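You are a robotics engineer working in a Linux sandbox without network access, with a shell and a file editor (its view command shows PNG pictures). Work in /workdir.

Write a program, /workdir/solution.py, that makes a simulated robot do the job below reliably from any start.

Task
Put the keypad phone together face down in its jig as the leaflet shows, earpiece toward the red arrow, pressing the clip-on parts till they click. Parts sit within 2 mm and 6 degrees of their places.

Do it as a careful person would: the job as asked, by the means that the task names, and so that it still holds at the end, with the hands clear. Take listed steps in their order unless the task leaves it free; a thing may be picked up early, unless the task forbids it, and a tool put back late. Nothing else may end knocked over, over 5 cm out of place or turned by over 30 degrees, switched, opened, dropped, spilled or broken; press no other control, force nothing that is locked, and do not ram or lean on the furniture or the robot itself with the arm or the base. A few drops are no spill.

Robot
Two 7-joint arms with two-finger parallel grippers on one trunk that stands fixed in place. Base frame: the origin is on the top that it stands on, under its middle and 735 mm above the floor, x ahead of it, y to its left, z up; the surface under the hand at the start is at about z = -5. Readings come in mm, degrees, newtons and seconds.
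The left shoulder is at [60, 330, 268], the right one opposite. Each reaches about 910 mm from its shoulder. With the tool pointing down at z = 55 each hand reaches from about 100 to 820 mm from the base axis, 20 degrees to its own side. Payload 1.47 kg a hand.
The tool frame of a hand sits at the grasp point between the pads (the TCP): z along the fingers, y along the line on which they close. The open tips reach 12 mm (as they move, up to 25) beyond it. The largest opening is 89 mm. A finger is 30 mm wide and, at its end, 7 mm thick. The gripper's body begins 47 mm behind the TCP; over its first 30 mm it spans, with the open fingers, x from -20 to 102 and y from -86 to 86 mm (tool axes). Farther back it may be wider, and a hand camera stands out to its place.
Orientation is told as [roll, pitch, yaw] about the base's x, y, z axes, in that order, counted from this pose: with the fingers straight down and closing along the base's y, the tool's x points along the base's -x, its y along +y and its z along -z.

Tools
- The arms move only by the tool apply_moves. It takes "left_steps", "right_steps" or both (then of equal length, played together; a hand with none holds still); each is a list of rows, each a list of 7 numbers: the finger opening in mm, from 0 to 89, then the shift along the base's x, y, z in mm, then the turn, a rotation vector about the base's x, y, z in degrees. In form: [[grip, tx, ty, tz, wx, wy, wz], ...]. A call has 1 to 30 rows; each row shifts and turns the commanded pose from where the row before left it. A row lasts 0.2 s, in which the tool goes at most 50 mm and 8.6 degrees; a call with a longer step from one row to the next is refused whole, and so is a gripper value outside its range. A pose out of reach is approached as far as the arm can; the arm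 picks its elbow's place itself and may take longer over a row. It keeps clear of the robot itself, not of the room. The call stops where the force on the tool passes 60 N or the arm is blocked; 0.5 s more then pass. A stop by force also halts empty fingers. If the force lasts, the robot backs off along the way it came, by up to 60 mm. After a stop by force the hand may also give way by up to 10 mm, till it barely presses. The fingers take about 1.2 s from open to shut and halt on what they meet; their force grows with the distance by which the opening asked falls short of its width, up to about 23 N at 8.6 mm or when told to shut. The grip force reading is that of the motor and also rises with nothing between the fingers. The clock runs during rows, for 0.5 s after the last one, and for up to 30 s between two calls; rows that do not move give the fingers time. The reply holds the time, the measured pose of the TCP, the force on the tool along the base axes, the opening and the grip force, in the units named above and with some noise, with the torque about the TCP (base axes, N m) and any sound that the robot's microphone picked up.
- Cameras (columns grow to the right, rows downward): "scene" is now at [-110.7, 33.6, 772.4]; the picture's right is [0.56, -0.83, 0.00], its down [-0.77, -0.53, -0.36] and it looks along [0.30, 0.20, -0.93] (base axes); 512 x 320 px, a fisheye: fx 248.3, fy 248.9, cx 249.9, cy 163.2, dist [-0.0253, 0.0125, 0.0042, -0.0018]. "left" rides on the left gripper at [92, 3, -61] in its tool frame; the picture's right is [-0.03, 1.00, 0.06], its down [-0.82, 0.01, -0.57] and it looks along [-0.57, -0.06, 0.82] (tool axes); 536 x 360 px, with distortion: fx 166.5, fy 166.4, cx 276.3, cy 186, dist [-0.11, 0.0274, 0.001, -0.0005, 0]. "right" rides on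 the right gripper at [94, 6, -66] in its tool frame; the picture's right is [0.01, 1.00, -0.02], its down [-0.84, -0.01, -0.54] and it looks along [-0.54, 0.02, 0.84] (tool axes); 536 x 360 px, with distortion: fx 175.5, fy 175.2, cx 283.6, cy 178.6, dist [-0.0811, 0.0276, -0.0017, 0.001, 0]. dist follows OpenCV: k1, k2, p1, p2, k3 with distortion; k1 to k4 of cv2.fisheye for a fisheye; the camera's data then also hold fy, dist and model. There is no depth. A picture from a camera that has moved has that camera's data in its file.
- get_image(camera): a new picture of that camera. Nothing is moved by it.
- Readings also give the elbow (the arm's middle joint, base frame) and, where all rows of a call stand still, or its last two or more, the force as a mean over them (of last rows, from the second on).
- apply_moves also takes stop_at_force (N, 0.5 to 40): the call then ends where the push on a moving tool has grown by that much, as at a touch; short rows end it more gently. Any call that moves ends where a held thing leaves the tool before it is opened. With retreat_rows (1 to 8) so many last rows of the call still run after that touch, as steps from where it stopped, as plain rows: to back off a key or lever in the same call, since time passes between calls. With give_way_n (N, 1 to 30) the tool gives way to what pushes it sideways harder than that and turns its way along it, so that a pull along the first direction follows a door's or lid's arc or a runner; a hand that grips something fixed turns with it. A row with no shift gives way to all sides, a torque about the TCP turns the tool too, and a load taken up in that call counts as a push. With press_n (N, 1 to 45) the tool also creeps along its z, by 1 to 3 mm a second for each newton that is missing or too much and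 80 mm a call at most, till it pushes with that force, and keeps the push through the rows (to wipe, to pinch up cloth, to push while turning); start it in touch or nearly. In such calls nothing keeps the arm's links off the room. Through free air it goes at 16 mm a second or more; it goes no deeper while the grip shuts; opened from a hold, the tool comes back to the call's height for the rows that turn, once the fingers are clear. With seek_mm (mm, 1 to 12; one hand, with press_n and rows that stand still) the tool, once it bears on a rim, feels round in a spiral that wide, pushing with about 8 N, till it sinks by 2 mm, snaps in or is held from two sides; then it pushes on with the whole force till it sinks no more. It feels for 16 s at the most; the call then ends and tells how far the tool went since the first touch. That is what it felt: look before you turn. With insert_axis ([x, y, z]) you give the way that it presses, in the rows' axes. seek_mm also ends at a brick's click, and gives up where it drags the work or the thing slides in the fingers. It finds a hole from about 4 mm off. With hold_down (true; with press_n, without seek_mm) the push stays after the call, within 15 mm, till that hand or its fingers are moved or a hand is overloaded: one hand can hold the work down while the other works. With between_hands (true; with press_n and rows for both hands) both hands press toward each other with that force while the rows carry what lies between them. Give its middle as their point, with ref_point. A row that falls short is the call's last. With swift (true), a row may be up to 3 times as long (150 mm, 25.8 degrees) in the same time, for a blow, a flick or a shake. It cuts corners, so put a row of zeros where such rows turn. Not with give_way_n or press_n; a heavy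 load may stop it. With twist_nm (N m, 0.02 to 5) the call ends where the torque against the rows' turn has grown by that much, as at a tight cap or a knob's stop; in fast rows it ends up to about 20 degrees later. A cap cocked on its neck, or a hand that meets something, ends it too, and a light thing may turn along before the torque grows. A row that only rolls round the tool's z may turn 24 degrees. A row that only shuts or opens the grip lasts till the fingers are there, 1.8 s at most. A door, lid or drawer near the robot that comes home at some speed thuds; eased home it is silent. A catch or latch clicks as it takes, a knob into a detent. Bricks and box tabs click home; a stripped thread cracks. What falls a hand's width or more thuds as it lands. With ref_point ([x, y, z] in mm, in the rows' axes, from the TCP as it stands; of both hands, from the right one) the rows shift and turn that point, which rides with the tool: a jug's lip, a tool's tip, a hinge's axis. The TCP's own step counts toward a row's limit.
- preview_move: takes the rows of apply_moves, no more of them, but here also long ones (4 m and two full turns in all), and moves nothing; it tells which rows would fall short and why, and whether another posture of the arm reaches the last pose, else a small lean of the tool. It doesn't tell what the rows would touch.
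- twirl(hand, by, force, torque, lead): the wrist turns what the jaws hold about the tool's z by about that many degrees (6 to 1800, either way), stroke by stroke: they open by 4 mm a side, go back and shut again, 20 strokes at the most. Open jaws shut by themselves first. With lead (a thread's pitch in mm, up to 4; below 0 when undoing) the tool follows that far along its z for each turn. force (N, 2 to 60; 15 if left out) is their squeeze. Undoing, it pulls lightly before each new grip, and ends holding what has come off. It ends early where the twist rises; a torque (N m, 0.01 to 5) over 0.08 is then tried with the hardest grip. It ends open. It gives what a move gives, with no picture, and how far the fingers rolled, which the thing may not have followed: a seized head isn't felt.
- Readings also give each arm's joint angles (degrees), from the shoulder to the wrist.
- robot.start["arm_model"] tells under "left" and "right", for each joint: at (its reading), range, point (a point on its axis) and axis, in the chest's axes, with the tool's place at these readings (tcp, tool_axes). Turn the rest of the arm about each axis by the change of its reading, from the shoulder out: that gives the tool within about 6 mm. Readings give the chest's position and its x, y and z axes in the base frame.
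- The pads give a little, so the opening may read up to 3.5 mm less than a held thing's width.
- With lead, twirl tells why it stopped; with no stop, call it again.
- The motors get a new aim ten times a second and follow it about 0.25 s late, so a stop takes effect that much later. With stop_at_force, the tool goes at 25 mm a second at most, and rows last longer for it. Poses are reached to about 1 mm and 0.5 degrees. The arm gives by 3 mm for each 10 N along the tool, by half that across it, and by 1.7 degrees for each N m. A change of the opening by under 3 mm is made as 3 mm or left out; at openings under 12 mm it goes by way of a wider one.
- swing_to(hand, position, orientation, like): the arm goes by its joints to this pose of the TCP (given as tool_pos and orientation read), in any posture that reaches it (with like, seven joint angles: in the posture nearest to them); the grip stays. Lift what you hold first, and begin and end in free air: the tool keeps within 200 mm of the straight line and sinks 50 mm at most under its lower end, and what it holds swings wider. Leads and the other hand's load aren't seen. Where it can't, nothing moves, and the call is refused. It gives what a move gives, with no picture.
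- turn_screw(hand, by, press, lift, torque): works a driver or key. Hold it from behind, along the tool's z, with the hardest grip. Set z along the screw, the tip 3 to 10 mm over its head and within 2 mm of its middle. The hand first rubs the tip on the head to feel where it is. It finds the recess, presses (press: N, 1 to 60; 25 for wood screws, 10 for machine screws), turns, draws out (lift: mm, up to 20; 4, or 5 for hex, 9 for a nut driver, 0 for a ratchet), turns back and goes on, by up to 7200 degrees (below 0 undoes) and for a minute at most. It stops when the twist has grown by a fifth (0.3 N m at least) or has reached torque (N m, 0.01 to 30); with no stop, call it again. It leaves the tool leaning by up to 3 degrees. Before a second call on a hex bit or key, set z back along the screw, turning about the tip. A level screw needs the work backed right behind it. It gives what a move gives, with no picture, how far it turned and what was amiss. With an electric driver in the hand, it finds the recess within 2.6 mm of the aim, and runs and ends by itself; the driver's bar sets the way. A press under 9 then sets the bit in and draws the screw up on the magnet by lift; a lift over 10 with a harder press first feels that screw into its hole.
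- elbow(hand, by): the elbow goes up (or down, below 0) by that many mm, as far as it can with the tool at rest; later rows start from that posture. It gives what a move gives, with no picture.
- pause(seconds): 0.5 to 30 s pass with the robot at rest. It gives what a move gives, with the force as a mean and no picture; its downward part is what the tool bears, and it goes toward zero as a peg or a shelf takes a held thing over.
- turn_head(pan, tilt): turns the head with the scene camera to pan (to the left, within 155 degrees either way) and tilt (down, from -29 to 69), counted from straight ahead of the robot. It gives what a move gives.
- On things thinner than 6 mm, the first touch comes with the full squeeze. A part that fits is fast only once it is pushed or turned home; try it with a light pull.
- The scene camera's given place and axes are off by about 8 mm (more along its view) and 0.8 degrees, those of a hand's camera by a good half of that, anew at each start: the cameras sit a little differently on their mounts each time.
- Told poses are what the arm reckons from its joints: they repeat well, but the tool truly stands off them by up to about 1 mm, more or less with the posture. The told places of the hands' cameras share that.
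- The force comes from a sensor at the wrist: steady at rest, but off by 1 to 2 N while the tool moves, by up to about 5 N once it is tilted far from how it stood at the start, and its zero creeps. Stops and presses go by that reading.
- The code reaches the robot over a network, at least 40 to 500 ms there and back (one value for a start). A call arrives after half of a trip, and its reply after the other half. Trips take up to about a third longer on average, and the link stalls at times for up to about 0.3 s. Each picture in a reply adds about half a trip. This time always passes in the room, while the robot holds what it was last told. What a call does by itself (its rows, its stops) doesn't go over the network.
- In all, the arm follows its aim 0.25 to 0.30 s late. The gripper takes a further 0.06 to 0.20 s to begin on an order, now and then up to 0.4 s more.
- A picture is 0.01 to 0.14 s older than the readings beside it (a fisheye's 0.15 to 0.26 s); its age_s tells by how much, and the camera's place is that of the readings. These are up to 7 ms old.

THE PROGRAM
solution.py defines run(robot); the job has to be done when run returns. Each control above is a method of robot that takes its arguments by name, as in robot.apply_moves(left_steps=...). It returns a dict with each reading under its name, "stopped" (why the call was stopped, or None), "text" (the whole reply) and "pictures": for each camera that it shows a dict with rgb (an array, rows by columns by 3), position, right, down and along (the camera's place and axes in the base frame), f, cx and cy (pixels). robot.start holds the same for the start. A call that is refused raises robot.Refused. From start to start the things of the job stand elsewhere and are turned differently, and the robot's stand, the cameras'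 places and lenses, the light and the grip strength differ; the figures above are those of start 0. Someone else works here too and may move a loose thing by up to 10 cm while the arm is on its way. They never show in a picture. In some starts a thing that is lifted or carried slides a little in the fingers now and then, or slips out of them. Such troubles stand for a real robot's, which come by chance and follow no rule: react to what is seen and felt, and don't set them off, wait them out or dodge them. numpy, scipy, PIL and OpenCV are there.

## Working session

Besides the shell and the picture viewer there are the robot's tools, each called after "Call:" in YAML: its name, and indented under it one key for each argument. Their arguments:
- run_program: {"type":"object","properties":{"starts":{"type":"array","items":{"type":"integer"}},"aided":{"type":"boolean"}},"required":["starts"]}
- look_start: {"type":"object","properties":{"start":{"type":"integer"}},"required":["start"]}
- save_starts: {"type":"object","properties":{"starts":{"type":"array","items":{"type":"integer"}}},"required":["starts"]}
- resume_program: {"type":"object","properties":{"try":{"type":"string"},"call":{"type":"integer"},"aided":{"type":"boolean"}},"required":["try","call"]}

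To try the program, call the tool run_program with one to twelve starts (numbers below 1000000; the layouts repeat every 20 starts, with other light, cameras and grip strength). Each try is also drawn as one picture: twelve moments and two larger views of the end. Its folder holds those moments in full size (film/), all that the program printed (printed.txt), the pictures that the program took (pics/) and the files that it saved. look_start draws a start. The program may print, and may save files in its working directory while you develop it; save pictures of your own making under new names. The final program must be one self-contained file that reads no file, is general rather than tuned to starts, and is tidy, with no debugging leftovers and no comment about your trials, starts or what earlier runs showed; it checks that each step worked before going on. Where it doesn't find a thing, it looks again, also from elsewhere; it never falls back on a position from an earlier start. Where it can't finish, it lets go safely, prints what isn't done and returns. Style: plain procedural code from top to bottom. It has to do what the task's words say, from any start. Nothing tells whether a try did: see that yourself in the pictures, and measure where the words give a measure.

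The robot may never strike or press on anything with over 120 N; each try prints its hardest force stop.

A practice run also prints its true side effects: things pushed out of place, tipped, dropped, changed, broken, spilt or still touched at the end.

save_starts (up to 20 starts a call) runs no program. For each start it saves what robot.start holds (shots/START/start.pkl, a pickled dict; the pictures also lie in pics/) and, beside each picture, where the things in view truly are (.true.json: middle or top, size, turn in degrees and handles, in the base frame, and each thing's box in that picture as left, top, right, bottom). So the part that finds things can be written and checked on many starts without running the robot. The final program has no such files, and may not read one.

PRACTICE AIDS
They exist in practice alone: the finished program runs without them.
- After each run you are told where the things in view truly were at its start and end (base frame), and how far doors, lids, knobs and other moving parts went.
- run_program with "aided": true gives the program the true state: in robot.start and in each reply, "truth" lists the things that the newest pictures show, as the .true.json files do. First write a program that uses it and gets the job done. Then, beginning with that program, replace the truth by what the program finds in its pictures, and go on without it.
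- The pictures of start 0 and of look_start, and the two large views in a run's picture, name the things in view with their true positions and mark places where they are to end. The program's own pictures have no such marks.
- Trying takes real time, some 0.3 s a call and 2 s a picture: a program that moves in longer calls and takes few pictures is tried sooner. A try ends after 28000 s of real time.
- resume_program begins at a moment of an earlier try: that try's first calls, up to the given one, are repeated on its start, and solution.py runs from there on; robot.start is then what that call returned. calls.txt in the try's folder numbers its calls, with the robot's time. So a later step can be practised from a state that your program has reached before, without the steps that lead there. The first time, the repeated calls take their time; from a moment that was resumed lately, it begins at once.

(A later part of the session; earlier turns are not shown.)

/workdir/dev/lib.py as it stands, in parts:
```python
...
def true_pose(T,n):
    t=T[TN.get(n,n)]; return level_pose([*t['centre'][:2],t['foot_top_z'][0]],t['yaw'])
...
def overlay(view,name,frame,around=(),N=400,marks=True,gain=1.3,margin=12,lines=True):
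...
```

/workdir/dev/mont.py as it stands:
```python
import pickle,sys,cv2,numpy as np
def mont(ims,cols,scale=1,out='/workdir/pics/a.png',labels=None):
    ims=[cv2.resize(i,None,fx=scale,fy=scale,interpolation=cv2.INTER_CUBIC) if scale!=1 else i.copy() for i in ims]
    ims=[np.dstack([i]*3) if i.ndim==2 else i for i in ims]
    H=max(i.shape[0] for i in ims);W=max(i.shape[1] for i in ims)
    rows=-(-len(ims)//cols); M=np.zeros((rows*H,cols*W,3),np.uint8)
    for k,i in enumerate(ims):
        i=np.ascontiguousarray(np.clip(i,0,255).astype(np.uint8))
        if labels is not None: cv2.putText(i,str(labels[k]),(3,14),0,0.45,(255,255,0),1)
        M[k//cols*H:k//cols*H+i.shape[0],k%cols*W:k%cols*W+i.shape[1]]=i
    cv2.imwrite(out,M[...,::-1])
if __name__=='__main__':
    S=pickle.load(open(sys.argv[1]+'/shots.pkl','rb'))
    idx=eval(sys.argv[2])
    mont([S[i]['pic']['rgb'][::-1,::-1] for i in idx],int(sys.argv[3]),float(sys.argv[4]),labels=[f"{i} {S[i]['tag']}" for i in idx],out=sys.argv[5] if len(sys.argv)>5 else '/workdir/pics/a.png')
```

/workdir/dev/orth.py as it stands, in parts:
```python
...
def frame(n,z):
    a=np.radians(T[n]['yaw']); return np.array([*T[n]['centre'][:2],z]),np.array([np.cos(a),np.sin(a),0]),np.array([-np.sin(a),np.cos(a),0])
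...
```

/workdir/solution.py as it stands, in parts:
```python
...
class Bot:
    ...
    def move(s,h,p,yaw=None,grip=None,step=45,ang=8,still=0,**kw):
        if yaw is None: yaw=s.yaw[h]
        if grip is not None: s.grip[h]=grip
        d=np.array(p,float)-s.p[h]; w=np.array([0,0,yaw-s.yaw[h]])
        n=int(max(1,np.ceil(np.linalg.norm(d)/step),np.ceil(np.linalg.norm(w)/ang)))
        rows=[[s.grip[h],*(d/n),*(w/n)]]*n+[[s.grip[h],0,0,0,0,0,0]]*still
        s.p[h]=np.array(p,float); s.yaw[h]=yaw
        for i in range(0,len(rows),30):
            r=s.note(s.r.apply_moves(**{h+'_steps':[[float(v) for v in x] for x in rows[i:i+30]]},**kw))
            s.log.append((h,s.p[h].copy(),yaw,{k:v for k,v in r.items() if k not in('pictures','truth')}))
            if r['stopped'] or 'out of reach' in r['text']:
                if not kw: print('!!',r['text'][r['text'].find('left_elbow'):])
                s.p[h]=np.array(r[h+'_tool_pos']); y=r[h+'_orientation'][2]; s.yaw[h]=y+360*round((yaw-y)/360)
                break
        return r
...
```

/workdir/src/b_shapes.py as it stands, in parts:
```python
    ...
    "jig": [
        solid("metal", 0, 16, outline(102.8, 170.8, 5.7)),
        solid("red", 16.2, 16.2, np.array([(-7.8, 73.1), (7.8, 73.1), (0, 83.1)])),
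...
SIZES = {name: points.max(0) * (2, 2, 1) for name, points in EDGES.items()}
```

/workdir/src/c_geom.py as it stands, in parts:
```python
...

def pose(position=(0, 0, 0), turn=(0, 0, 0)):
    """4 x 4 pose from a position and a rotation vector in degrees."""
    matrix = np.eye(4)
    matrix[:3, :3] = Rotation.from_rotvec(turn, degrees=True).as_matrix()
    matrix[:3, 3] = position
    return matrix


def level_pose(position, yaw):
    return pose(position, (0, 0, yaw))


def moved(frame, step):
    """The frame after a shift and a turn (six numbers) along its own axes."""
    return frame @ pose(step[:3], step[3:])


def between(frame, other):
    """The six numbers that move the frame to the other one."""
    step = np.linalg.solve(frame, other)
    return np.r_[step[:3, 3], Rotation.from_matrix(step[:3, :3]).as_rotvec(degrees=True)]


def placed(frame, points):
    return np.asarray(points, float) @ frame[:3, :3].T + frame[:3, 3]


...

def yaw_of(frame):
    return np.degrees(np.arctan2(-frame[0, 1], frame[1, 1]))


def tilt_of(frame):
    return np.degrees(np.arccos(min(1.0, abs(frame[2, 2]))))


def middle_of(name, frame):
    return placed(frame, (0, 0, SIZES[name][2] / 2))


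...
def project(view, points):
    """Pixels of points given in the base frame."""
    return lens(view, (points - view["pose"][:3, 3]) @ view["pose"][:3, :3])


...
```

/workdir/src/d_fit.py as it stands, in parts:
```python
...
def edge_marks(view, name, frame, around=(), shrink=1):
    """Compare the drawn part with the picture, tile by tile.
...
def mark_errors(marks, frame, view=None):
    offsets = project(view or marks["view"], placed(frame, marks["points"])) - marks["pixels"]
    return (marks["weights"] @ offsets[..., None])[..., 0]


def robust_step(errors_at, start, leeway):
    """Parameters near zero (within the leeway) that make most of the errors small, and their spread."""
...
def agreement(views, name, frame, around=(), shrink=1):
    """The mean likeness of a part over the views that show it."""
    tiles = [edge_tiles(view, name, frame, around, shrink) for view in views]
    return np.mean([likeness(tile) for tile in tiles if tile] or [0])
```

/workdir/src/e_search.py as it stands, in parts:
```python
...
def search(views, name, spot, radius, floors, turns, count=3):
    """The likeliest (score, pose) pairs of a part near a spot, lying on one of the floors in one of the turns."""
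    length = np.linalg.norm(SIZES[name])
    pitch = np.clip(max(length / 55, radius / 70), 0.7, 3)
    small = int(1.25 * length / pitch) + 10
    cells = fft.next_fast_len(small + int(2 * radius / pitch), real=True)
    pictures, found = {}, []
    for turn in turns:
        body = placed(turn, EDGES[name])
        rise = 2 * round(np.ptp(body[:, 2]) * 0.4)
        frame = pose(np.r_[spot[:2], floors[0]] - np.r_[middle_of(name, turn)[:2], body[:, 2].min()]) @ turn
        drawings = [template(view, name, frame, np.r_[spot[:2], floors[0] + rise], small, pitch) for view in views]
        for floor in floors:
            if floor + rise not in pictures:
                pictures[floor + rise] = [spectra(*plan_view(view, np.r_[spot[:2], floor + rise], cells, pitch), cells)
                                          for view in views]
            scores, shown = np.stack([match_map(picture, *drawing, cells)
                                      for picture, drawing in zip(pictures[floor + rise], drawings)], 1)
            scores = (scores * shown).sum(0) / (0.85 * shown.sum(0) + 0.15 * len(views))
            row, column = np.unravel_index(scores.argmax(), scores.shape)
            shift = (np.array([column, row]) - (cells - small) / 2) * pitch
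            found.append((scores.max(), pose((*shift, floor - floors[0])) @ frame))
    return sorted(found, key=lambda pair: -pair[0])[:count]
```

```bash
cd /workdir && cat > src/f_motion.py <<'EOF'


# ---------------------------------------------------------------- moving the arms
# A hand's frame lies at its TCP and has the base's axes while roll, pitch and yaw are zero:
# the fingers hang along -z and close along y, and the camera stands toward -x.

SIDES = {"left": 1, "right": -1}
SHOULDERS = {hand: np.array([60, 330 * side]) for hand, side in SIDES.items()}
NEAREST, FARTHEST = 228, 740
TABLE_Z = -5
ROW_TIME = 0.2
GIVE = np.array([0.15, 0.15, 0.3])


class Trouble(Exception):
    """A step did not go as planned."""


def tip_reach(opening):
    """How far the finger tips reach beyond the TCP; they swing on 55 mm links."""
    return np.sqrt(55 ** 2 - (opening / 2 - 9.04) ** 2) - 30.04


def hand_pose(cell, hand):
    turn = Rotation.from_euler("xyz", cell["reading"][f"{hand}_orientation"], degrees=True)
    return pose(cell["reading"][f"{hand}_tool_pos"], turn.as_rotvec(degrees=True))


def force_on(cell, hand):
    return np.array(cell["reading"][f"{hand}_force"])


def opening_of(cell, hand):
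    return cell["reading"][f"{hand}_grip_width"]


def reach_of(hand, point):
    return np.linalg.norm(point[:2] - SHOULDERS[hand])


def bearing_of(hand, point):
    return np.degrees(np.arctan2(*(point[:2] - SHOULDERS[hand])[::-1]))


def twist_of(hand, frame):
    """The wrist's turn from the middle of its range, which ends near 175 degrees either way."""
    return wrapped(yaw_of(frame) - bearing_of(hand, frame[:3, 3]) - 180)


def path_to(cell, hand, start, goal, speed):
    """Poses, a row apart, along the straight line to the goal; the wrist turns the way it has room to."""
    turn = wrapped(yaw_of(goal) - yaw_of(start))
    if abs(turn) > 20:
        joint = SIDES[hand] * cell["reading"][f"{hand}_joint angles"][6]
        turn = (twist_of(hand, goal) - joint - wrapped(twist_of(hand, start) - joint)
                + bearing_of(hand, goal[:3, 3]) - bearing_of(hand, start[:3, 3]))
    leans = [between(level_pose((0, 0, 0), yaw_of(frame)), frame)[3:] for frame in (start, goal)]
    shift, lean = goal[:3, 3] - start[:3, 3], leans[1] - leans[0]
    rows = max(np.linalg.norm(shift) / (speed * ROW_TIME), (abs(turn) + np.linalg.norm(lean)) / 8, 1)
    return [level_pose(start[:3, 3] + share * shift, yaw_of(start) + share * turn) @ pose(turn=leans[0] + share * lean)
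            for share in np.linspace(0, 1, int(np.ceil(rows)) + 1)[1:]]


def follow(cell, hand, path, touch=None):
    """Play the poses as rows. With a touch force (N), stop at a touch and tell whether there was one."""
    options = {"stop_at_force": touch} if touch else {}
    for first in range(0, len(path), 30):
        poses = [cell["aim"][hand], *path[first:first + 30]]
        rows = [np.r_[cell["grip"][hand], b[:3, 3] - a[:3, 3],
                      Rotation.from_matrix(b[:3, :3] @ a[:3, :3].T).as_rotvec(degrees=True)].tolist()
                for a, b in zip(poses, poses[1:])]
        reply = cell["reading"] = cell["robot"].apply_moves(**{f"{hand}_steps": rows}, **options)
        cell["clicks"] += "click" in reply["text"]
        reached = hand_pose(cell, hand)
        if reply["stopped"] and "as much as was asked" in reply["text"]:
            line = poses[-1][:3, 3] - poses[0][:3, 3]
            share = np.clip((reached[:3, 3] - poses[0][:3, 3]) @ line / (line @ line + 1e-9), 0, 1)
            cell["aim"][hand] = moved(poses[0], share * between(poses[0], poses[-1]))
            return True
        if reply["stopped"] or "out of reach" in reply["text"]:
            cell["aim"][hand] = reached
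            raise Trouble(reply["stopped"] or f"the {hand} hand fell short of its aim")
        free = np.linalg.norm(force_on(cell, hand)) < 1.2
        cell["aim"][hand] = moved(poses[-1], 0.15 * free * between(poses[-1], reached))
    return False


def move(cell, hand, goal, speed=200, touch=None, rest=0):
    """Go straight to the goal at a speed in mm/s, and stand still there for so many rows."""
    return follow(cell, hand, path_to(cell, hand, cell["aim"][hand], goal, speed) + [goal] * rest, touch)


def raised(frame, by):
    return pose((0, 0, by)) @ frame


def at_level(frame, z):
    return raised(frame, z - frame[2, 3])


def set_grip(cell, hand, opening):
    cell["grip"][hand] = float(np.clip(opening, 0, 89))
    move(cell, hand, cell["aim"][hand])


def hop(cell, hand, goal):
    """Take the empty hand to the goal over the top of everything on the bench."""
    start, safe = cell["aim"][hand], cell["floor"] + 70
    if start[2, 3] < safe - 3:
        move(cell, hand, at_level(start, safe), 60)
    move(cell, hand, at_level(goal, max(safe, goal[2, 3])), rest=2)
    if goal[2, 3] < safe:
        move(cell, hand, goal, 40, rest=1)


def park(cell, hand):
    """Take the hand up and to its own side, out of the other one's way."""
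    side = SIDES[hand]
    if cell["aim"][hand][2, 3] < 170:
        hop(cell, hand, at_level(cell["aim"][hand], 170))
    move(cell, hand, level_pose((410, 70 + 330 * side, 330), 90 * side))


def use(cell, hand):
    """Let this hand work; the other one makes room first."""
    if cell["working"] not in (None, hand):
        park(cell, cell["working"])
    cell["working"] = hand
EOF
python3 - <<'EOF'
s=open('/workdir/src/c_geom.py').read()
s=s.replace('def yaw_of(frame):','def wrapped(angle):\n    return (angle + 180) % 360 - 180\n\n\ndef yaw_of(frame):')
open('/workdir/src/c_geom.py','w').write(s)
EOF
cat > src/g_look.py <<'EOF'


# ---------------------------------------------------------------- pictures and calibration

def finger_mask(view, hand, opening, margin):
    """The pixels of a hand camera that the gripper leaves free."""
    half, tip = opening / 2, -tip_reach(opening)
    boxes = [(15, half, half + 7.5, 0, 24), (16, half, half + 12.5, 20, 44), (19, half - 3, half + 22, 39, 62),
             (22, -1, 90, 58, 75)]
    mask = np.ones(view["rgb"].shape[:2], np.uint8)
    for width, inner, outer, low, high in boxes:
        for side in (-1, 1):
            corners = [(x * (width + margin), side * y, tip + z) for x in (-1, 1)
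                       for y in (inner - margin, outer + margin) for z in (low - margin, high + margin)]
            cv2.fillConvexPoly(mask, cv2.convexHull(np.round(project(view, placed(hand, corners))).astype(np.int32)), 0)
    return cv2.erode(mask, np.ones((3, 3), np.uint8)) > 0


def take_view(cell, hand):
    """A picture from a hand's camera, with its place corrected by the calibration."""
    picture = cell["robot"].get_image(camera=hand)["pictures"][hand]
    told = pose(picture["position"], Rotation.from_matrix(
        np.column_stack([picture["right"], picture["down"], picture["along"]])).as_rotvec(degrees=True))
    view = {key: picture[key] for key in ("rgb", "f", "fy", "cx", "cy", "dist", "model")}
    view.update(pose=moved(told, cell["mount"].get(hand, np.zeros(6))), blur=cell["blur"][hand])
    view["clear"] = finger_mask(view, hand_pose(cell, hand), opening_of(cell, hand), 0.3 if hand in cell["mount"] else 6)
    view.update(told=told, hand=hand, tool=hand_pose(cell, hand), opening=opening_of(cell, hand)); keep(view)  #D
    return view


def turns_about_z(step, span=360, base=np.eye(4)):
    return [level_pose((0, 0, 0), yaw) @ base for yaw in np.arange(-span / 2, span / 2, step)]


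def find_jig(cell, hand):
    """Look for the jig from high up, from one place after another."""
    for x, y, yaw in [(340, 0, 90), (300, 0, 180), (340, 0, 270), (360, 150, 90), (360, -150, 270)]:
        hop(cell, hand, level_pose((x, y, 170), yaw * SIDES[hand] if y == 0 else yaw))
        view = take_view(cell, hand)
        guesses = search([view], "jig", np.array([x, y]), 160, [cell["floor"]], turns_about_z(4))
        poses = [fit([view], "jig", guess, (9, 9, 12, 0.3, 0.3, 5), stages=(3, 3, 2, 2, 1, 1)) for _, guess in guesses]
        scores = [agreement([view], "jig", frame) for frame in poses]
        say("find_jig", np.array([g[0] for g in guesses]), np.array(scores), off("jig", poses[np.argmax(scores)]))  #D
        if max(scores) > 0.4:
            return poses[np.argmax(scores)]
    raise Trouble("the jig is nowhere to be seen")


def solve_mount(views, jigs, jig):
    """The camera's offset on its bracket and the jig's pose that make all views of the jig agree."""
    values = np.zeros(12)
    for repeat in range(4):
        marks = [edge_marks({**view, "pose": moved(view["pose"], values[:6])}, "jig",
                            moved(jig, values[6:]) if repeat else seen) for view, seen in zip(views, jigs)]
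        for _ in range(2):
            values, _ = robust_step(lambda v: np.concatenate([
                mark_errors(mark, moved(jig, v[6:]), {**view, "pose": moved(view["pose"], v[:6])})
                for view, mark in zip(views, marks) if mark]), values, (9, 9, 15, 1, 1, 1, 20, 20, 0.01, 0.05, 0.05, 5))
    return values[:6], moved(jig, values[6:])


def calibrate(cell, hand):
    """Feel the height of the jig, then learn from views all round it how the hand's camera really sits."""
    use(cell, hand)
    jig = find_jig(cell, hand)
    over = level_pose((*jig[:2, 3], cell["floor"] + 65), yaw_of(cell["aim"][hand]))
    cell["grip"][hand] = 20
    hop(cell, hand, over)
    if not move(cell, hand, raised(over, -45), 10, touch=3):
        raise Trouble("the jig isn't where it was seen")
    move(cell, hand, raised(cell["aim"][hand], 2), 10)
    move(cell, hand, raised(cell["aim"][hand], -5), 2.5, touch=2.5)
    cell["floor"] = cell["floors"][hand] = hand_pose(cell, hand)[2, 3] - tip_reach(opening_of(cell, hand)) - PLATE
    move(cell, hand, over, 60)
    cell["grip"][hand] = 89

    views, jigs = [], []
    for turn, ahead, height in [(90, 35, 70), (90, 45, 130), (180, 10, 70), (180, 40, 110), (270, 35, 70),
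                                (270, 0, 110), (15, 10, 70)]:
        spot = level_pose((*jig[:2, 3], cell["floor"] + height), turn * SIDES[hand]) @ pose((ahead, 0, 0))
        hop(cell, hand, spot)
        view = take_view(cell, hand)
        guess = search([view], "jig", jig[:3, 3], 30, [jig[2, 3]], turns_about_z(2, 8, jig))[0][1]
        seen = fit([view], "jig", guess, (9, 9, 9, 0.5, 0.5, 3), stages=(4, 4, 3, 2, 2))
        say("  cal view", off("jig", seen), round(agreement([view], "jig", seen, shrink=2), 2))  #D
        if agreement([view], "jig", seen, shrink=2) > 0.3:
            views.append(view)
            jigs.append(seen)
    if len(views) < 5:
        raise Trouble(f"the {hand} camera doesn't see the jig well enough")
    mount, jig = solve_mount(views, jigs, level_pose((*jig[:2, 3], cell["floor"]), yaw_of(jig)))
    views = [{**view, "pose": moved(view["pose"], mount)} for view in views]
    cell["mount"][hand], cell["places"]["jig"] = mount, jig
    cell["blur"][hand] = min(np.arange(0.4, 1.7, 0.2), key=lambda blur: sum(
        edge_marks({**view, "blur": blur}, "jig", jig)["noise"] for view in views[1:4:2]))
    say("calibrated", hand, mount, "f", round(views[0]["f"]), "blur", round(cell["blur"][hand], 1), "jig", off("jig", jig), "floor", round(cell["floor"], 1))  #D
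    say("   per view", *[between(jig, fit([v], "jig", jig, (3, 3, .001, .001, .001, 3), stages=(1, 1)))[[0, 1, 5]] for v in views])  #D


def sweep(cell, hand, outward):
    """Views of this hand's half of the bench."""
    use(cell, hand)
    views, cell["grip"][hand] = [], 89
    for aside in (100, 205, 310) if outward else (250, 145, 40):
        spot = placed(cell["bench"], (-SIDES[hand] * aside, 10, 125))
        while reach_of(hand, spot) < NEAREST + 15:
            spot[0] += 5
        hop(cell, hand, level_pose(spot, yaw_of(cell["bench"]) + 90 + SIDES[hand] * (90 if outward else -90)))
        views.append(take_view(cell, hand))
    return views
EOF
sed -i 's/^POSTS = /PLATE = 16\nPOSTS = /; s/solid("metal", 0, 16,/solid("metal", 0, PLATE,/' src/b_shapes.py
cat > src/z_run.py <<'EOF'


def run(robot):
    cell = {"robot": robot, "reading": robot.start, "grip": dict.fromkeys(SIDES, 89), "working": None, "clicks": 0,
            "mount": {}, "blur": dict.fromkeys(SIDES, 0.9), "floor": TABLE_Z + 8, "floors": {}, "places": {}}
    cell["aim"] = {hand: hand_pose(cell, hand) for hand in SIDES}
    for hand in SIDES:
        park(cell, hand)
    for hand in ("right", "left"):
        tag("cal")  #D
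        calibrate(cell, hand)
        cell.setdefault("bench", cell["places"]["jig"])
        tag("out")  #D
        sweep(cell, hand, True)
        tag("in")  #D
        sweep(cell, hand, False)
EOF
cat > dev/debug.py <<'EOF'


import pickle, time, traceback, os
np.set_printoptions(precision=2, suppress=True, linewidth=200)
DBG = {"views": [], "tag": "", "truth": {}, "log": [], "n": 0, "states": []}
TN = {'jig': 'phone jig', 'circuit board': 'green circuit board', 'battery': 'small battery', 'back cover': 'orange back cover'}
def say(*a): print(f"[{DBG['n']} v{len(DBG['views'])-1}]", *a, flush=True)
def tag(t): DBG["tag"] = t
def keep(view):
    v = dict(view, tag=DBG["tag"], truth=dict(DBG["truth"]), call=DBG["n"]); v["rgb"] = cv2.imencode(".png", v["rgb"])[1]; v["clear"] = np.packbits(v["clear"])
    DBG["views"].append(v)
def truth(name):
    t = DBG["truth"].get(TN.get(name, name))
    return t and (t["centre"], t["yaw"], t["tilt"], t["foot_top_z"])
def off(name, frame):
    t = truth(name)
    if not t: return np.r_[middle_of(name, frame), yaw_of(frame), tilt_of(frame)].round(1)
    return np.r_[middle_of(name, frame) - t[0], wrapped(yaw_of(frame) - t[1]), tilt_of(frame), t[2]].round(1)
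def snapshot(cell, label):
    DBG["states"].append((DBG["n"], label, pickle.dumps({k: v for k, v in cell.items() if k not in ("robot", "reading")})))
class Spy:
    def __init__(s, robot): s.r = robot; s.start = robot.start; s.Refused = robot.Refused; s.note("start", {}, robot.start)
    def note(s, name, kw, r):
        for t in r.get("truth") or []: DBG["truth"][t["name"]] = t
        DBG["log"].append((DBG["n"], name, kw, {k: v for k, v in r.items() if k not in ("pictures", "truth", "arm_model")}))
        for l in r["text"].split("\n"):
            if "sound" in l or "click" in l or "thud" in l: say("SOUND", l[:150])
        return r
    def __getattr__(s, name):
        def call(**kw):
            DBG["n"] += 1
            return s.note(name, kw, getattr(s.r, name)(**kw))
        return call
_run = run
def run(robot):
    t = time.time()
    try: _run(Spy(robot))
    except Exception: traceback.print_exc(); print(traceback.format_exc()[-900:])
    pickle.dump(DBG, open("dbg.pkl", "wb"))
    print(" " * 3000 + f"real {time.time()-t:.0f} cpu {time.process_time():.0f} views {len(DBG['views'])}")
EOF
cat > build.sh <<'EOF'
#!/bin/bash
# build.sh dev | final
cd /workdir
if [ "$1" = final ]; then cat src/*.py | grep -v '#D$' > solution.py; else cat src/*.py dev/debug.py $2 > solution.py; fi
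python3 -m py_compile solution.py && wc -l solution.py; rm -rf __pycache__
EOF
chmod +x build.sh; ./build.sh dev
```

```text
752 solution.py
```

Call:
run_program:
  starts: [20,21]
  aided: true

```text
start 20: the program ran to its end; ended at 131 s after 76 calls; force stops 0; side effects: none; picture: runs/011_start20/film.png
truly, at the start (base frame, mm): front shell middle [300.0, 143.0, 17.0], turned 91.0 degrees; display middle [258.0, 249.0, 15.0], turned 103.0 degrees; keypad middle [333.0, 228.0, 15.0], turned -92.0 degrees; round menu key middle [267.0, 308.0, 15.0], turned -97.0 degrees; green call key middle [322.0, 301.0, 15.0], turned -97.0 degrees; red call key middle [376.0, 295.0, 15.0], turned -97.0 degrees; earpiece middle [398.0, 221.0, 14.0], turned -97.0 degrees; green circuit board middle [258.0, -82.0, 13.0], turned -94.0 degrees; camera middle [378.0, -90.0, 14.0], turned 65.0 degrees; ringer speaker middle [387.0, -163.0, 14.0], turned 68.0 degrees; rear frame middle [250.0, -169.0, 18.0], turned 83.0 degrees; small battery middle [368.0, -246.0, 15.0], turned 7.0 degrees; orange back cover middle [231.0, -251.0, 16.0], turned -96.0 degrees; keypad phone leaflet middle [584.0, -23.0, 128.0], turned -96.0 degrees; phone jig middle [314.0, 25.0, 13.0], turned -97.0 degrees; keypad phone parts board middle [319.0, 25.0, 7.0], turned -97.0 degrees
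truly, at the end (base frame, mm): front shell middle [300.0, 143.0, 17.0], turned 91.0 degrees; display middle [258.0, 249.0, 15.0], turned 103.0 degrees; keypad middle [333.0, 228.0, 15.0], turned -92.0 degrees; green circuit board middle [258.0, -82.0, 13.0], turned -94.0 degrees; camera middle [378.0, -90.0, 14.0], turned 65.0 degrees; ringer speaker middle [387.0, -163.0, 14.0], turned 68.0 degrees; rear frame middle [250.0, -169.0, 18.0], turned 83.0 degrees; small battery middle [368.0, -246.0, 15.0], turned 7.0 degrees; orange back cover middle [231.0, -251.0, 16.0], turned -96.0 degrees; phone jig middle [314.0, 25.0, 13.0], turned -97.0 degrees; keypad phone parts board middle [319.0, 25.0, 7.0], turned -97.0 degrees; keypad phone leaflet middle [584.0, -23.0, 128.0], turned -96.0 degrees
                                                                                                                                                                                                                                                                                                                                                                                                                                                                                                                                                                                                                                                                                                                                                                                                                                                                                                                                                                                                                                                                                                                                                                                                                                                                                                                                                                                                                                                                                                                                                                                                                                                     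                                                                                                                                                                                                                                                                                                                                                                                                                                                                                                                                                                                                                                                                                                                                                                                                                                                                                                                        real 89 cpu 6 views 28

start 21: the program ran to its end; ended at 124 s after 76 calls; force stops 0; side effects: none; picture: runs/011_start21/film.png
truly, at the start (base frame, mm): front shell middle [281.0, 60.0, 16.0], turned 97.0 degrees; display middle [220.0, 140.0, 14.0], turned -81.0 degrees; keypad middle [297.0, 161.0, 14.0], turned -80.0 degrees; round menu key middle [216.0, 225.0, 14.0], turned -85.0 degrees; green call key middle [270.0, 230.0, 14.0], turned -85.0 degrees; red call key middle [325.0, 235.0, 14.0], turned -85.0 degrees; earpiece middle [359.0, 169.0, 13.0], turned 76.0 degrees; green circuit board middle [290.0, -151.0, 13.0], turned -95.0 degrees; camera middle [411.0, -135.0, 14.0], turned 96.0 degrees; ringer speaker middle [426.0, -201.0, 13.0], turned -80.0 degrees; rear frame middle [287.0, -246.0, 17.0], turned 91.0 degrees; small battery middle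 [437.0, -296.0, 14.0], turned -149.0 degrees; orange back cover middle [292.0, -329.0, 15.0], turned 91.0 degrees; keypad phone leaflet middle [587.0, 9.0, 122.0], turned -84.0 degrees; phone jig middle [321.0, -41.0, 12.0], turned -85.0 degrees; keypad phone parts board middle [326.0, -41.0, 6.0], turned -85.0 degrees
truly, at the end (base frame, mm): front shell middle [281.0, 60.0, 16.0], turned 97.0 degrees; display middle [220.0, 140.0, 14.0], turned -81.0 degrees; keypad middle [297.0, 161.0, 14.0], turned -80.0 degrees; green circuit board middle [290.0, -151.0, 13.0], turned -95.0 degrees; camera middle [411.0, -135.0, 14.0], turned 96.0 degrees; ringer speaker middle [426.0, -201.0, 13.0], turned -80.0 degrees; rear frame middle [287.0, -246.0, 17.0], turned 91.0 degrees; small battery middle [437.0, -296.0, 14.0], turned -149.0 degrees; orange back cover middle [292.0, -329.0, 15.0], turned 91.0 degrees; phone jig middle [321.0, -41.0, 12.0], turned -85.0 degrees; keypad phone parts board middle [326.0, -41.0, 6.0], turned -85.0 degrees; keypad phone leaflet middle [587.0, 9.0, 122.0], turned -84.0 degrees
                                                                                                                                                                                                                                                                                                                                                                                                                                                                                                                                                                                                                                                                                                                                                                                                                                                                                                                                                                                                                                                                                                                                                                                                                                                                                                               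                                                                                                                                                                                                                                                                                                                                                                                                                                                                                                                                                                                                                                                                                                                                                                                                                                                                                                                                                                                                                                                                                                                                                                                                                                                              real 86 cpu 6 views 28
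```

```bash
cd /workdir; for s in 20 21; do sed 's/   */  /g' runs/011_start$s/printed.txt | grep -v "cal view"; done; grep "cal view" runs/011_start20/printed.txt | head -7
```

```text
[4 v0] find_jig [0.62 0.58 0.55] [0.88 0.88 0.42] [-3.2  1.  2.  0.4  0.2  0. ]
[26 v7] calibrated right [ 1.04 -1.06  2.18  0.04  0.62 -0.03] f 174 blur 0.4 jig [0.1 0.2 0.  0.5 0.  0. ] floor 3.5
[26 v7]  per view [0.01 0.  0.05] [ 0.05 -0.16  0.03] [-0.04  0.06  0.  ] [0.02 0.04 0.01] [-0.08 -0.09  0.01] [ 0.09 -0.02 -0.05] [-0.03  0.16  0.04]
[42 v14] find_jig [0.63 0.58 0.58] [0.88 0.48 0.49] [ 0.5 -1.3 -1.1 -0.1  0.2  0. ]
[64 v21] calibrated left [ 0.75 -0.47 -0.99 -0.5  -0.16 -0.09] f 173 blur 0.6 jig [0.3 0.3 0.2 0.  0.2 0. ] floor 3.7
[64 v21]  per view [-0.05 -0.  -0.01] [-0.04 -0.11  0.1 ] [ 0.09  0.15 -0.07] [-0.06  0.09 -0.  ] [0.01 0.  0.15] [-0.06 -0.15  0.04] [ 0.2  -0.04 -0.02]
  real 89 cpu 6 views 28
[4 v0] find_jig [0.67 0.61 0.59] [0.9  0.9  0.55] [-3.1  7.5  5.3  0.9  0.1  0. ]
[26 v7] calibrated right [ 3.22  2.67  8.53 -0.2  -0.1  0.34] f 180 blur 0.6 jig [ 0.  -0.4  0.2  0.4  0.2  0. ] floor 2.7
[26 v7]  per view [0.14 0.05 0.03] [-0.04 -0.13  0.07] [-0.07  0.06  0.02] [ 0.08 -0.01 -0.14] [-0.14 -0.03 -0.06] [-0.08  0.02  0.05]
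[42 v14] find_jig [0.6  0.54 0.53] [0.86 0.86 0.86] [-2.8  4.3 -8.4  0.9  0.1  0. ]
[64 v21] calibrated left [-4.35  0.63 -8.9  0.16  0.15  0.2 ] f 176 blur 0.4 jig [ 0.5 -0.2  0.1  0.9  0.  0. ] floor 2.6
[64 v21]  per view [ 0.09 -0.04 -0.09] [ 0.06  0.02 -0.05] [ 0.02 -0.01  0.01] [-0.12 -0.08  0.01] [0.  0.12 0.08] [-0.07  0.  0.07] [ 0.  0.06 -0.  ]
  real 86 cpu 6 views 28
[13 v1]   cal view [-2.6  0.6  2.5  0.4  0.1  0. ] 0.84
[15 v2]   cal view [-3.3  0.4  1.4  0.3  0.6  0. ] 0.88
[17 v3]   cal view [0.2 3.  2.2 0.2 0.3 0. ] 0.88
[19 v4]   cal view [0.5 3.1 1.3 0.2 0.7 0. ] 0.91
[21 v5]   cal view [2.4 0.1 2.4 0.1 0.7 0. ] 0.84
[23 v6]   cal view [ 3.2 -0.3  2.4  0.1  0.8  0. ] 0.86
[26 v7]   cal view [-0.8 -2.4  2.3  0.4  0.4  0. ] 0.84
```

```bash
cd /workdir && cat > src/b_table.py <<'EOF'


# ---------------------------------------------------------------- the steps of the leaflet

def step(host, seat, depth, tips, jaws=(90, 270), repeats=360, shift=0.0, slack=6.0, squeeze=None, press=None):
    """How a part goes in.

    host, seat: the part that guides it, and its place over the jig's plate; depth: how far it sinks in.
    tips, shift: how far above its foot and ahead of its middle the fingers take it; jaws: their yaws.
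    repeats: the turn after which it looks the same; slack: how much the fingers may open at the seat.
    squeeze: how much a soft part may be narrowed; press: the force that its clips may take.
    """
    return {"host": host, "seat": pose(np.add(seat, (0, 0, PLATE))), "depth": depth, "tips": tips, "jaws": jaws,
            "repeats": repeats, "shift": shift, "slack": slack, "squeeze": squeeze, "press": press}


STEPS = {
    "front shell": step("jig", (0, 0, 0), 3, 0.7),
    "red call key": step("front shell", (-17.5, -4, 0), 2, 4.4, jaws=(0, 180), repeats=180),
    "green call key": step("front shell", (17.5, -4, 0), 2, 4.4, jaws=(0, 180), repeats=180),
    "round menu key": step("front shell", (0, -4, 0), 2, 2.8, jaws=(0, 180), repeats=30),
    "keypad": step("front shell", (0, -33.5, 0), 2, 4.4, squeeze=1.5),
    "display": step("front shell", (0, 28.1, 0), 2, 4.4),
    "earpiece": step("front shell", (0, 55, 2), 2, 2.4, jaws=(90,), repeats=180, shift=9.5, slack=3),
    "circuit board": step("front shell", (0, 0, 7.7), 3, -2),
    "ringer speaker": step("circuit board", (0, -42, 9.3), 2, 2.4, repeats=180),
    "camera": step("circuit board", (0, 45.2, 9.3), 2, 2.4, repeats=90),
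    "rear frame": step("front shell", (0, 0, 4), 5, 0.5, press=48),
    "battery": step("rear frame", (0, 2.1, 11.7), 5.4, 1),
    "back cover": step("rear frame", (0, 0, 11.7), 5.4, 0.5, press=48),
}
EOF
cat > src/h_find.py <<'EOF'


# ---------------------------------------------------------------- finding the parts

def assembly(cell, without=None):
    """The jig and the parts that sit in it, as (name, pose) pairs."""
    return [(name, cell["places"]["jig"] @ frame) for name, frame in cell["seated"].items() if name != without]


def upright_turns(name):
    repeats = STEPS[name]["repeats"] if name in STEPS else 360
    return turns_about_z(repeats / np.ceil(repeats * np.linalg.norm(SIZES[name]) / 680), repeats)


def best_fit(views, name, guesses, leeway, around):
    """The best (agreement, pose) that the guesses lead to."""
    best = 0, None
    for _, guess in guesses:
        frame = fit(views, name, guess, leeway, around, (3, 2, 2, 1, 1, 1) if SIZES[name].max() > 50 else (2, 1, 1, 1, 1))
        best = max(best, (agreement(views, name, frame, around), frame), key=lambda pair: pair[0])
    return best


def scan(cell, views, name):
    """The best (agreement, pose) of a part anywhere in the views."""
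    floor, rough = cell["floor"] + PEDESTAL, []
    for view in views:
        eye, along = view["pose"][:3, 3], view["pose"][:3, 2]
        spot = eye + along * 0.7 * (floor - eye[2]) / along[2]
        rough += [(score, frame, view) for score, frame in search([view], name, spot, 150, [floor], upright_turns(name), 1)]
    found = []
    for _, frame, view in sorted(rough, key=lambda entry: -entry[0])[:4]:
        guesses = search([view], name, frame[:3, 3], SIZES[name].min() / 2, [floor], upright_turns(name), 2)
        found.append(best_fit([view], name, guesses, (4, 4, 2, 1, 1, 8), assembly(cell)))
        say("    ", name, round(_, 2), round(guesses[0][0], 2), round(found[-1][0], 2), found[-1][1] is not None and off(name, found[-1][1])) if DBG.get("verbose") else 0  #D
    return max(found, key=lambda pair: pair[0])
EOF
sed -i 's/^PLATE = 16/PLATE, PEDESTAL = 16, 8/' src/b_shapes.py
python3 - <<'EOF'
s=open('/workdir/src/e_search.py').read()
s=s.replace('''    return sorted(found, key=lambda pair: -pair[0])[:count]
''','''    best = []
    for score, frame in sorted(found, key=lambda pair: -pair[0]):
        steps = [between(other, frame) for _, other in best]
        if len(best) < count and all(np.linalg.norm(step / (12, 12, 30, 40, 40, 40)) > 1 for step in steps):
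            best.append((score, frame))
    return best
''').replace('The likeliest (score, pose) pairs of a part near a spot, lying on one of the floors in one of the turns.','The best distinct (score, pose) pairs of a part near a spot, on one of the floors, in one of the turns.')
open('/workdir/src/e_search.py','w').write(s)
EOF
cat >> dev/lib.py <<'EOF'
exec(compile(open('/workdir/dev/debug.py').read(),'debug','exec'))
def load(run):
    D=pickle.load(open(glob.glob(f'/workdir/runs/{run}')[-1]+'/dbg.pkl','rb'))
    for v in D['views']:
        v['rgb']=cv2.imdecode(v['rgb'],1); v['clear']=np.unpackbits(v['clear']).reshape(v['rgb'].shape[:2])>0
    return D
EOF
cat > dev/t3.py <<'EOF'
from lib import *
D=load(sys.argv[1]); V=D['views']; DBG['truth']=D['truth']; DBG['verbose']=len(sys.argv)>3
J=true_pose(D['truth'],'jig'); cell=dict(floor=J[2,3],places={'jig':J},seated={'jig':np.eye(4)})
vs=[v for v in V if v['tag']==sys.argv[2]]
for n in STEPS:
    t=time.time(); s,F=scan(cell,vs,n); print(n,round(s,2),F is not None and off(n,F),round(time.time()-t,1))
EOF
cd dev; python3 t3.py 011_start20 out > /tmp/a.txt & python3 t3.py 011_start21 out > /tmp/b.txt; wait; paste /tmp/a.txt /tmp/b.txt
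```

```text
Traceback (most recent call last):
  File "/workdir/dev/t3.py", line 1, in <module>
    from lib import *
  File "/workdir/dev/lib.py", line 4, in <module>
    for _f in sorted(glob.glob('/workdir/src/*.py')): exec(compile(open(_f).read(),_f,'exec'))
                                                      ~~~~^^^^^^^^^^^^^^^^^^^^^^^^^^^^^^^^^^^^
  File "/workdir/src/b_table.py", line 18, in <module>
    "front shell": step("jig", (0, 0, 0), 3, 0.7),
                   ~~~~^^^^^^^^^^^^^^^^^^^^^^^^^^
  File "/workdir/src/b_table.py", line 13, in step
    return {"host": host, "seat": pose(np.add(seat, (0, 0, PLATE))), "depth": depth, "tips": tips, "jaws": jaws,
                                  ^^^^
NameError: name 'pose' is not defined
Traceback (most recent call last):
  File "/workdir/dev/t3.py", line 1, in <module>
    from lib import *
  File "/workdir/dev/lib.py", line 4, in <module>
    for _f in sorted(glob.glob('/workdir/src/*.py')): exec(compile(open(_f).read(),_f,'exec'))
                                                      ~~~~^^^^^^^^^^^^^^^^^^^^^^^^^^^^^^^^^^^^
  File "/workdir/src/b_table.py", line 18, in <module>
    "front shell": step("jig", (0, 0, 0), 3, 0.7),
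                   ~~~~^^^^^^^^^^^^^^^^^^^^^^^^^^
  File "/workdir/src/b_table.py", line 13, in step
    return {"host": host, "seat": pose(np.add(seat, (0, 0, PLATE))), "depth": depth, "tips": tips, "jaws": jaws,
                                  ^^^^
NameError: name 'pose' is not defined
```

```bash
cd /workdir && mv src/b_table.py src/c_table.py && sed -i 's/step(/fitting(/' src/c_table.py && cd dev; python3 t3.py 011_start20 out > /tmp/a.txt & python3 t3.py 011_start21 out > /tmp/b.txt; wait; paste /tmp/a.txt /tmp/b.txt | tr -s ' '
```

```text
front shell 0.91 [ 0.7 0.1 0.3 -0.1 0.3 0. ] 4.3	front shell 0.72 [ 0.6 -0.6 0.9 0.1 0.4 0. ] 4.1
red call key 0.97 [ 1.8 1. -3.8 0.2 0.3 0. ] 0.4	red call key 0.97 [ 0.6 0.8 -0.4 0.6 0.4 0. ] 0.4
green call key 0.96 [0.7 0.4 0.8 2.3 0.2 0. ] 0.5	green call key 0.98 [ 1. -0.4 1.4 -1.2 0.6 0. ] 0.5
round menu key 0.92 [ 0.3 0.7 -0.8 81.7 0.8 0. ] 0.3	round menu key 0.94 [ 0.3 -0.9 1.8 69.8 0.2 0. ] 0.3
keypad 0.88 [0.7 0.8 0.2 0. 1. 0. ] 1.7	keypad 0.91 [0. 0.3 0.5 0.8 0.1 0. ] 1.8
display 0.7 [ 24.4 4.6 -0.8 172.3 0.7 0. ] 1.7	display 0.81 [ 1.4 -3. 2.9 0.9 0.8 0. ] 1.8
earpiece 0.98 [ 0.6 -0.4 -0.1 -2.5 0.4 0. ] 0.5	earpiece 0.97 [ 1.1 0.6 -1.4 -179.7 0.1 0. ] 0.5
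circuit board 0.87 [ 0.2 -0.4 0.1 1. 0.8 0. ] 4.0	circuit board 0.85 [-1. -0.2 -0.3 -0.2 0.6 0. ] 3.9
ringer speaker 0.97 [ 1.3 0.7 -0.1 -179.7 0.5 0. ] 0.7	ringer speaker 0.98 [ 0. -0.7 -0.7 -0.4 1. 0. ] 0.7
camera 0.98 [ 1.5 1. -1.4 -87.4 0.7 0. ] 0.4	camera 0.97 [ 0.7 0.3 -1.6 -87.8 0.9 0. ] 0.4
rear frame 0.92 [0.9 0.2 0.3 0.6 0.2 0. ] 4.2	rear frame 0.88 [-1. -0.2 0.3 -0.2 0.3 0. ] 4.3
battery 0.97 [ 0.4 0. -1. 0.4 0.1 0. ] 2.2	battery 0.97 [-0.2 -0. -0.7 0.4 0.7 0. ] 2.0
back cover 0.89 [-0.1 -0.9 -0.7 0.8 0.2 0. ] 4.0	back cover 0.85 [-0.3 -0.4 -0.4 0.1 0.4 0. ] 3.6
```

```bash
cd /workdir && cat > /tmp/v.py <<'EOF'
import sys; sys.path.insert(0,'/workdir/dev')
from lib import *
ims=[]
for r in ('011_start20','011_start21'):
    D=load(r); F=true_pose(D['truth'],'display')
    for v in D['views'][22:]:
        ims.append(overlay(v,'display',F,N=260,lines=False,gain=1,margin=25))
mont(ims,6)
EOF
python3 /tmp/v.py
```

```text
(no output)
```

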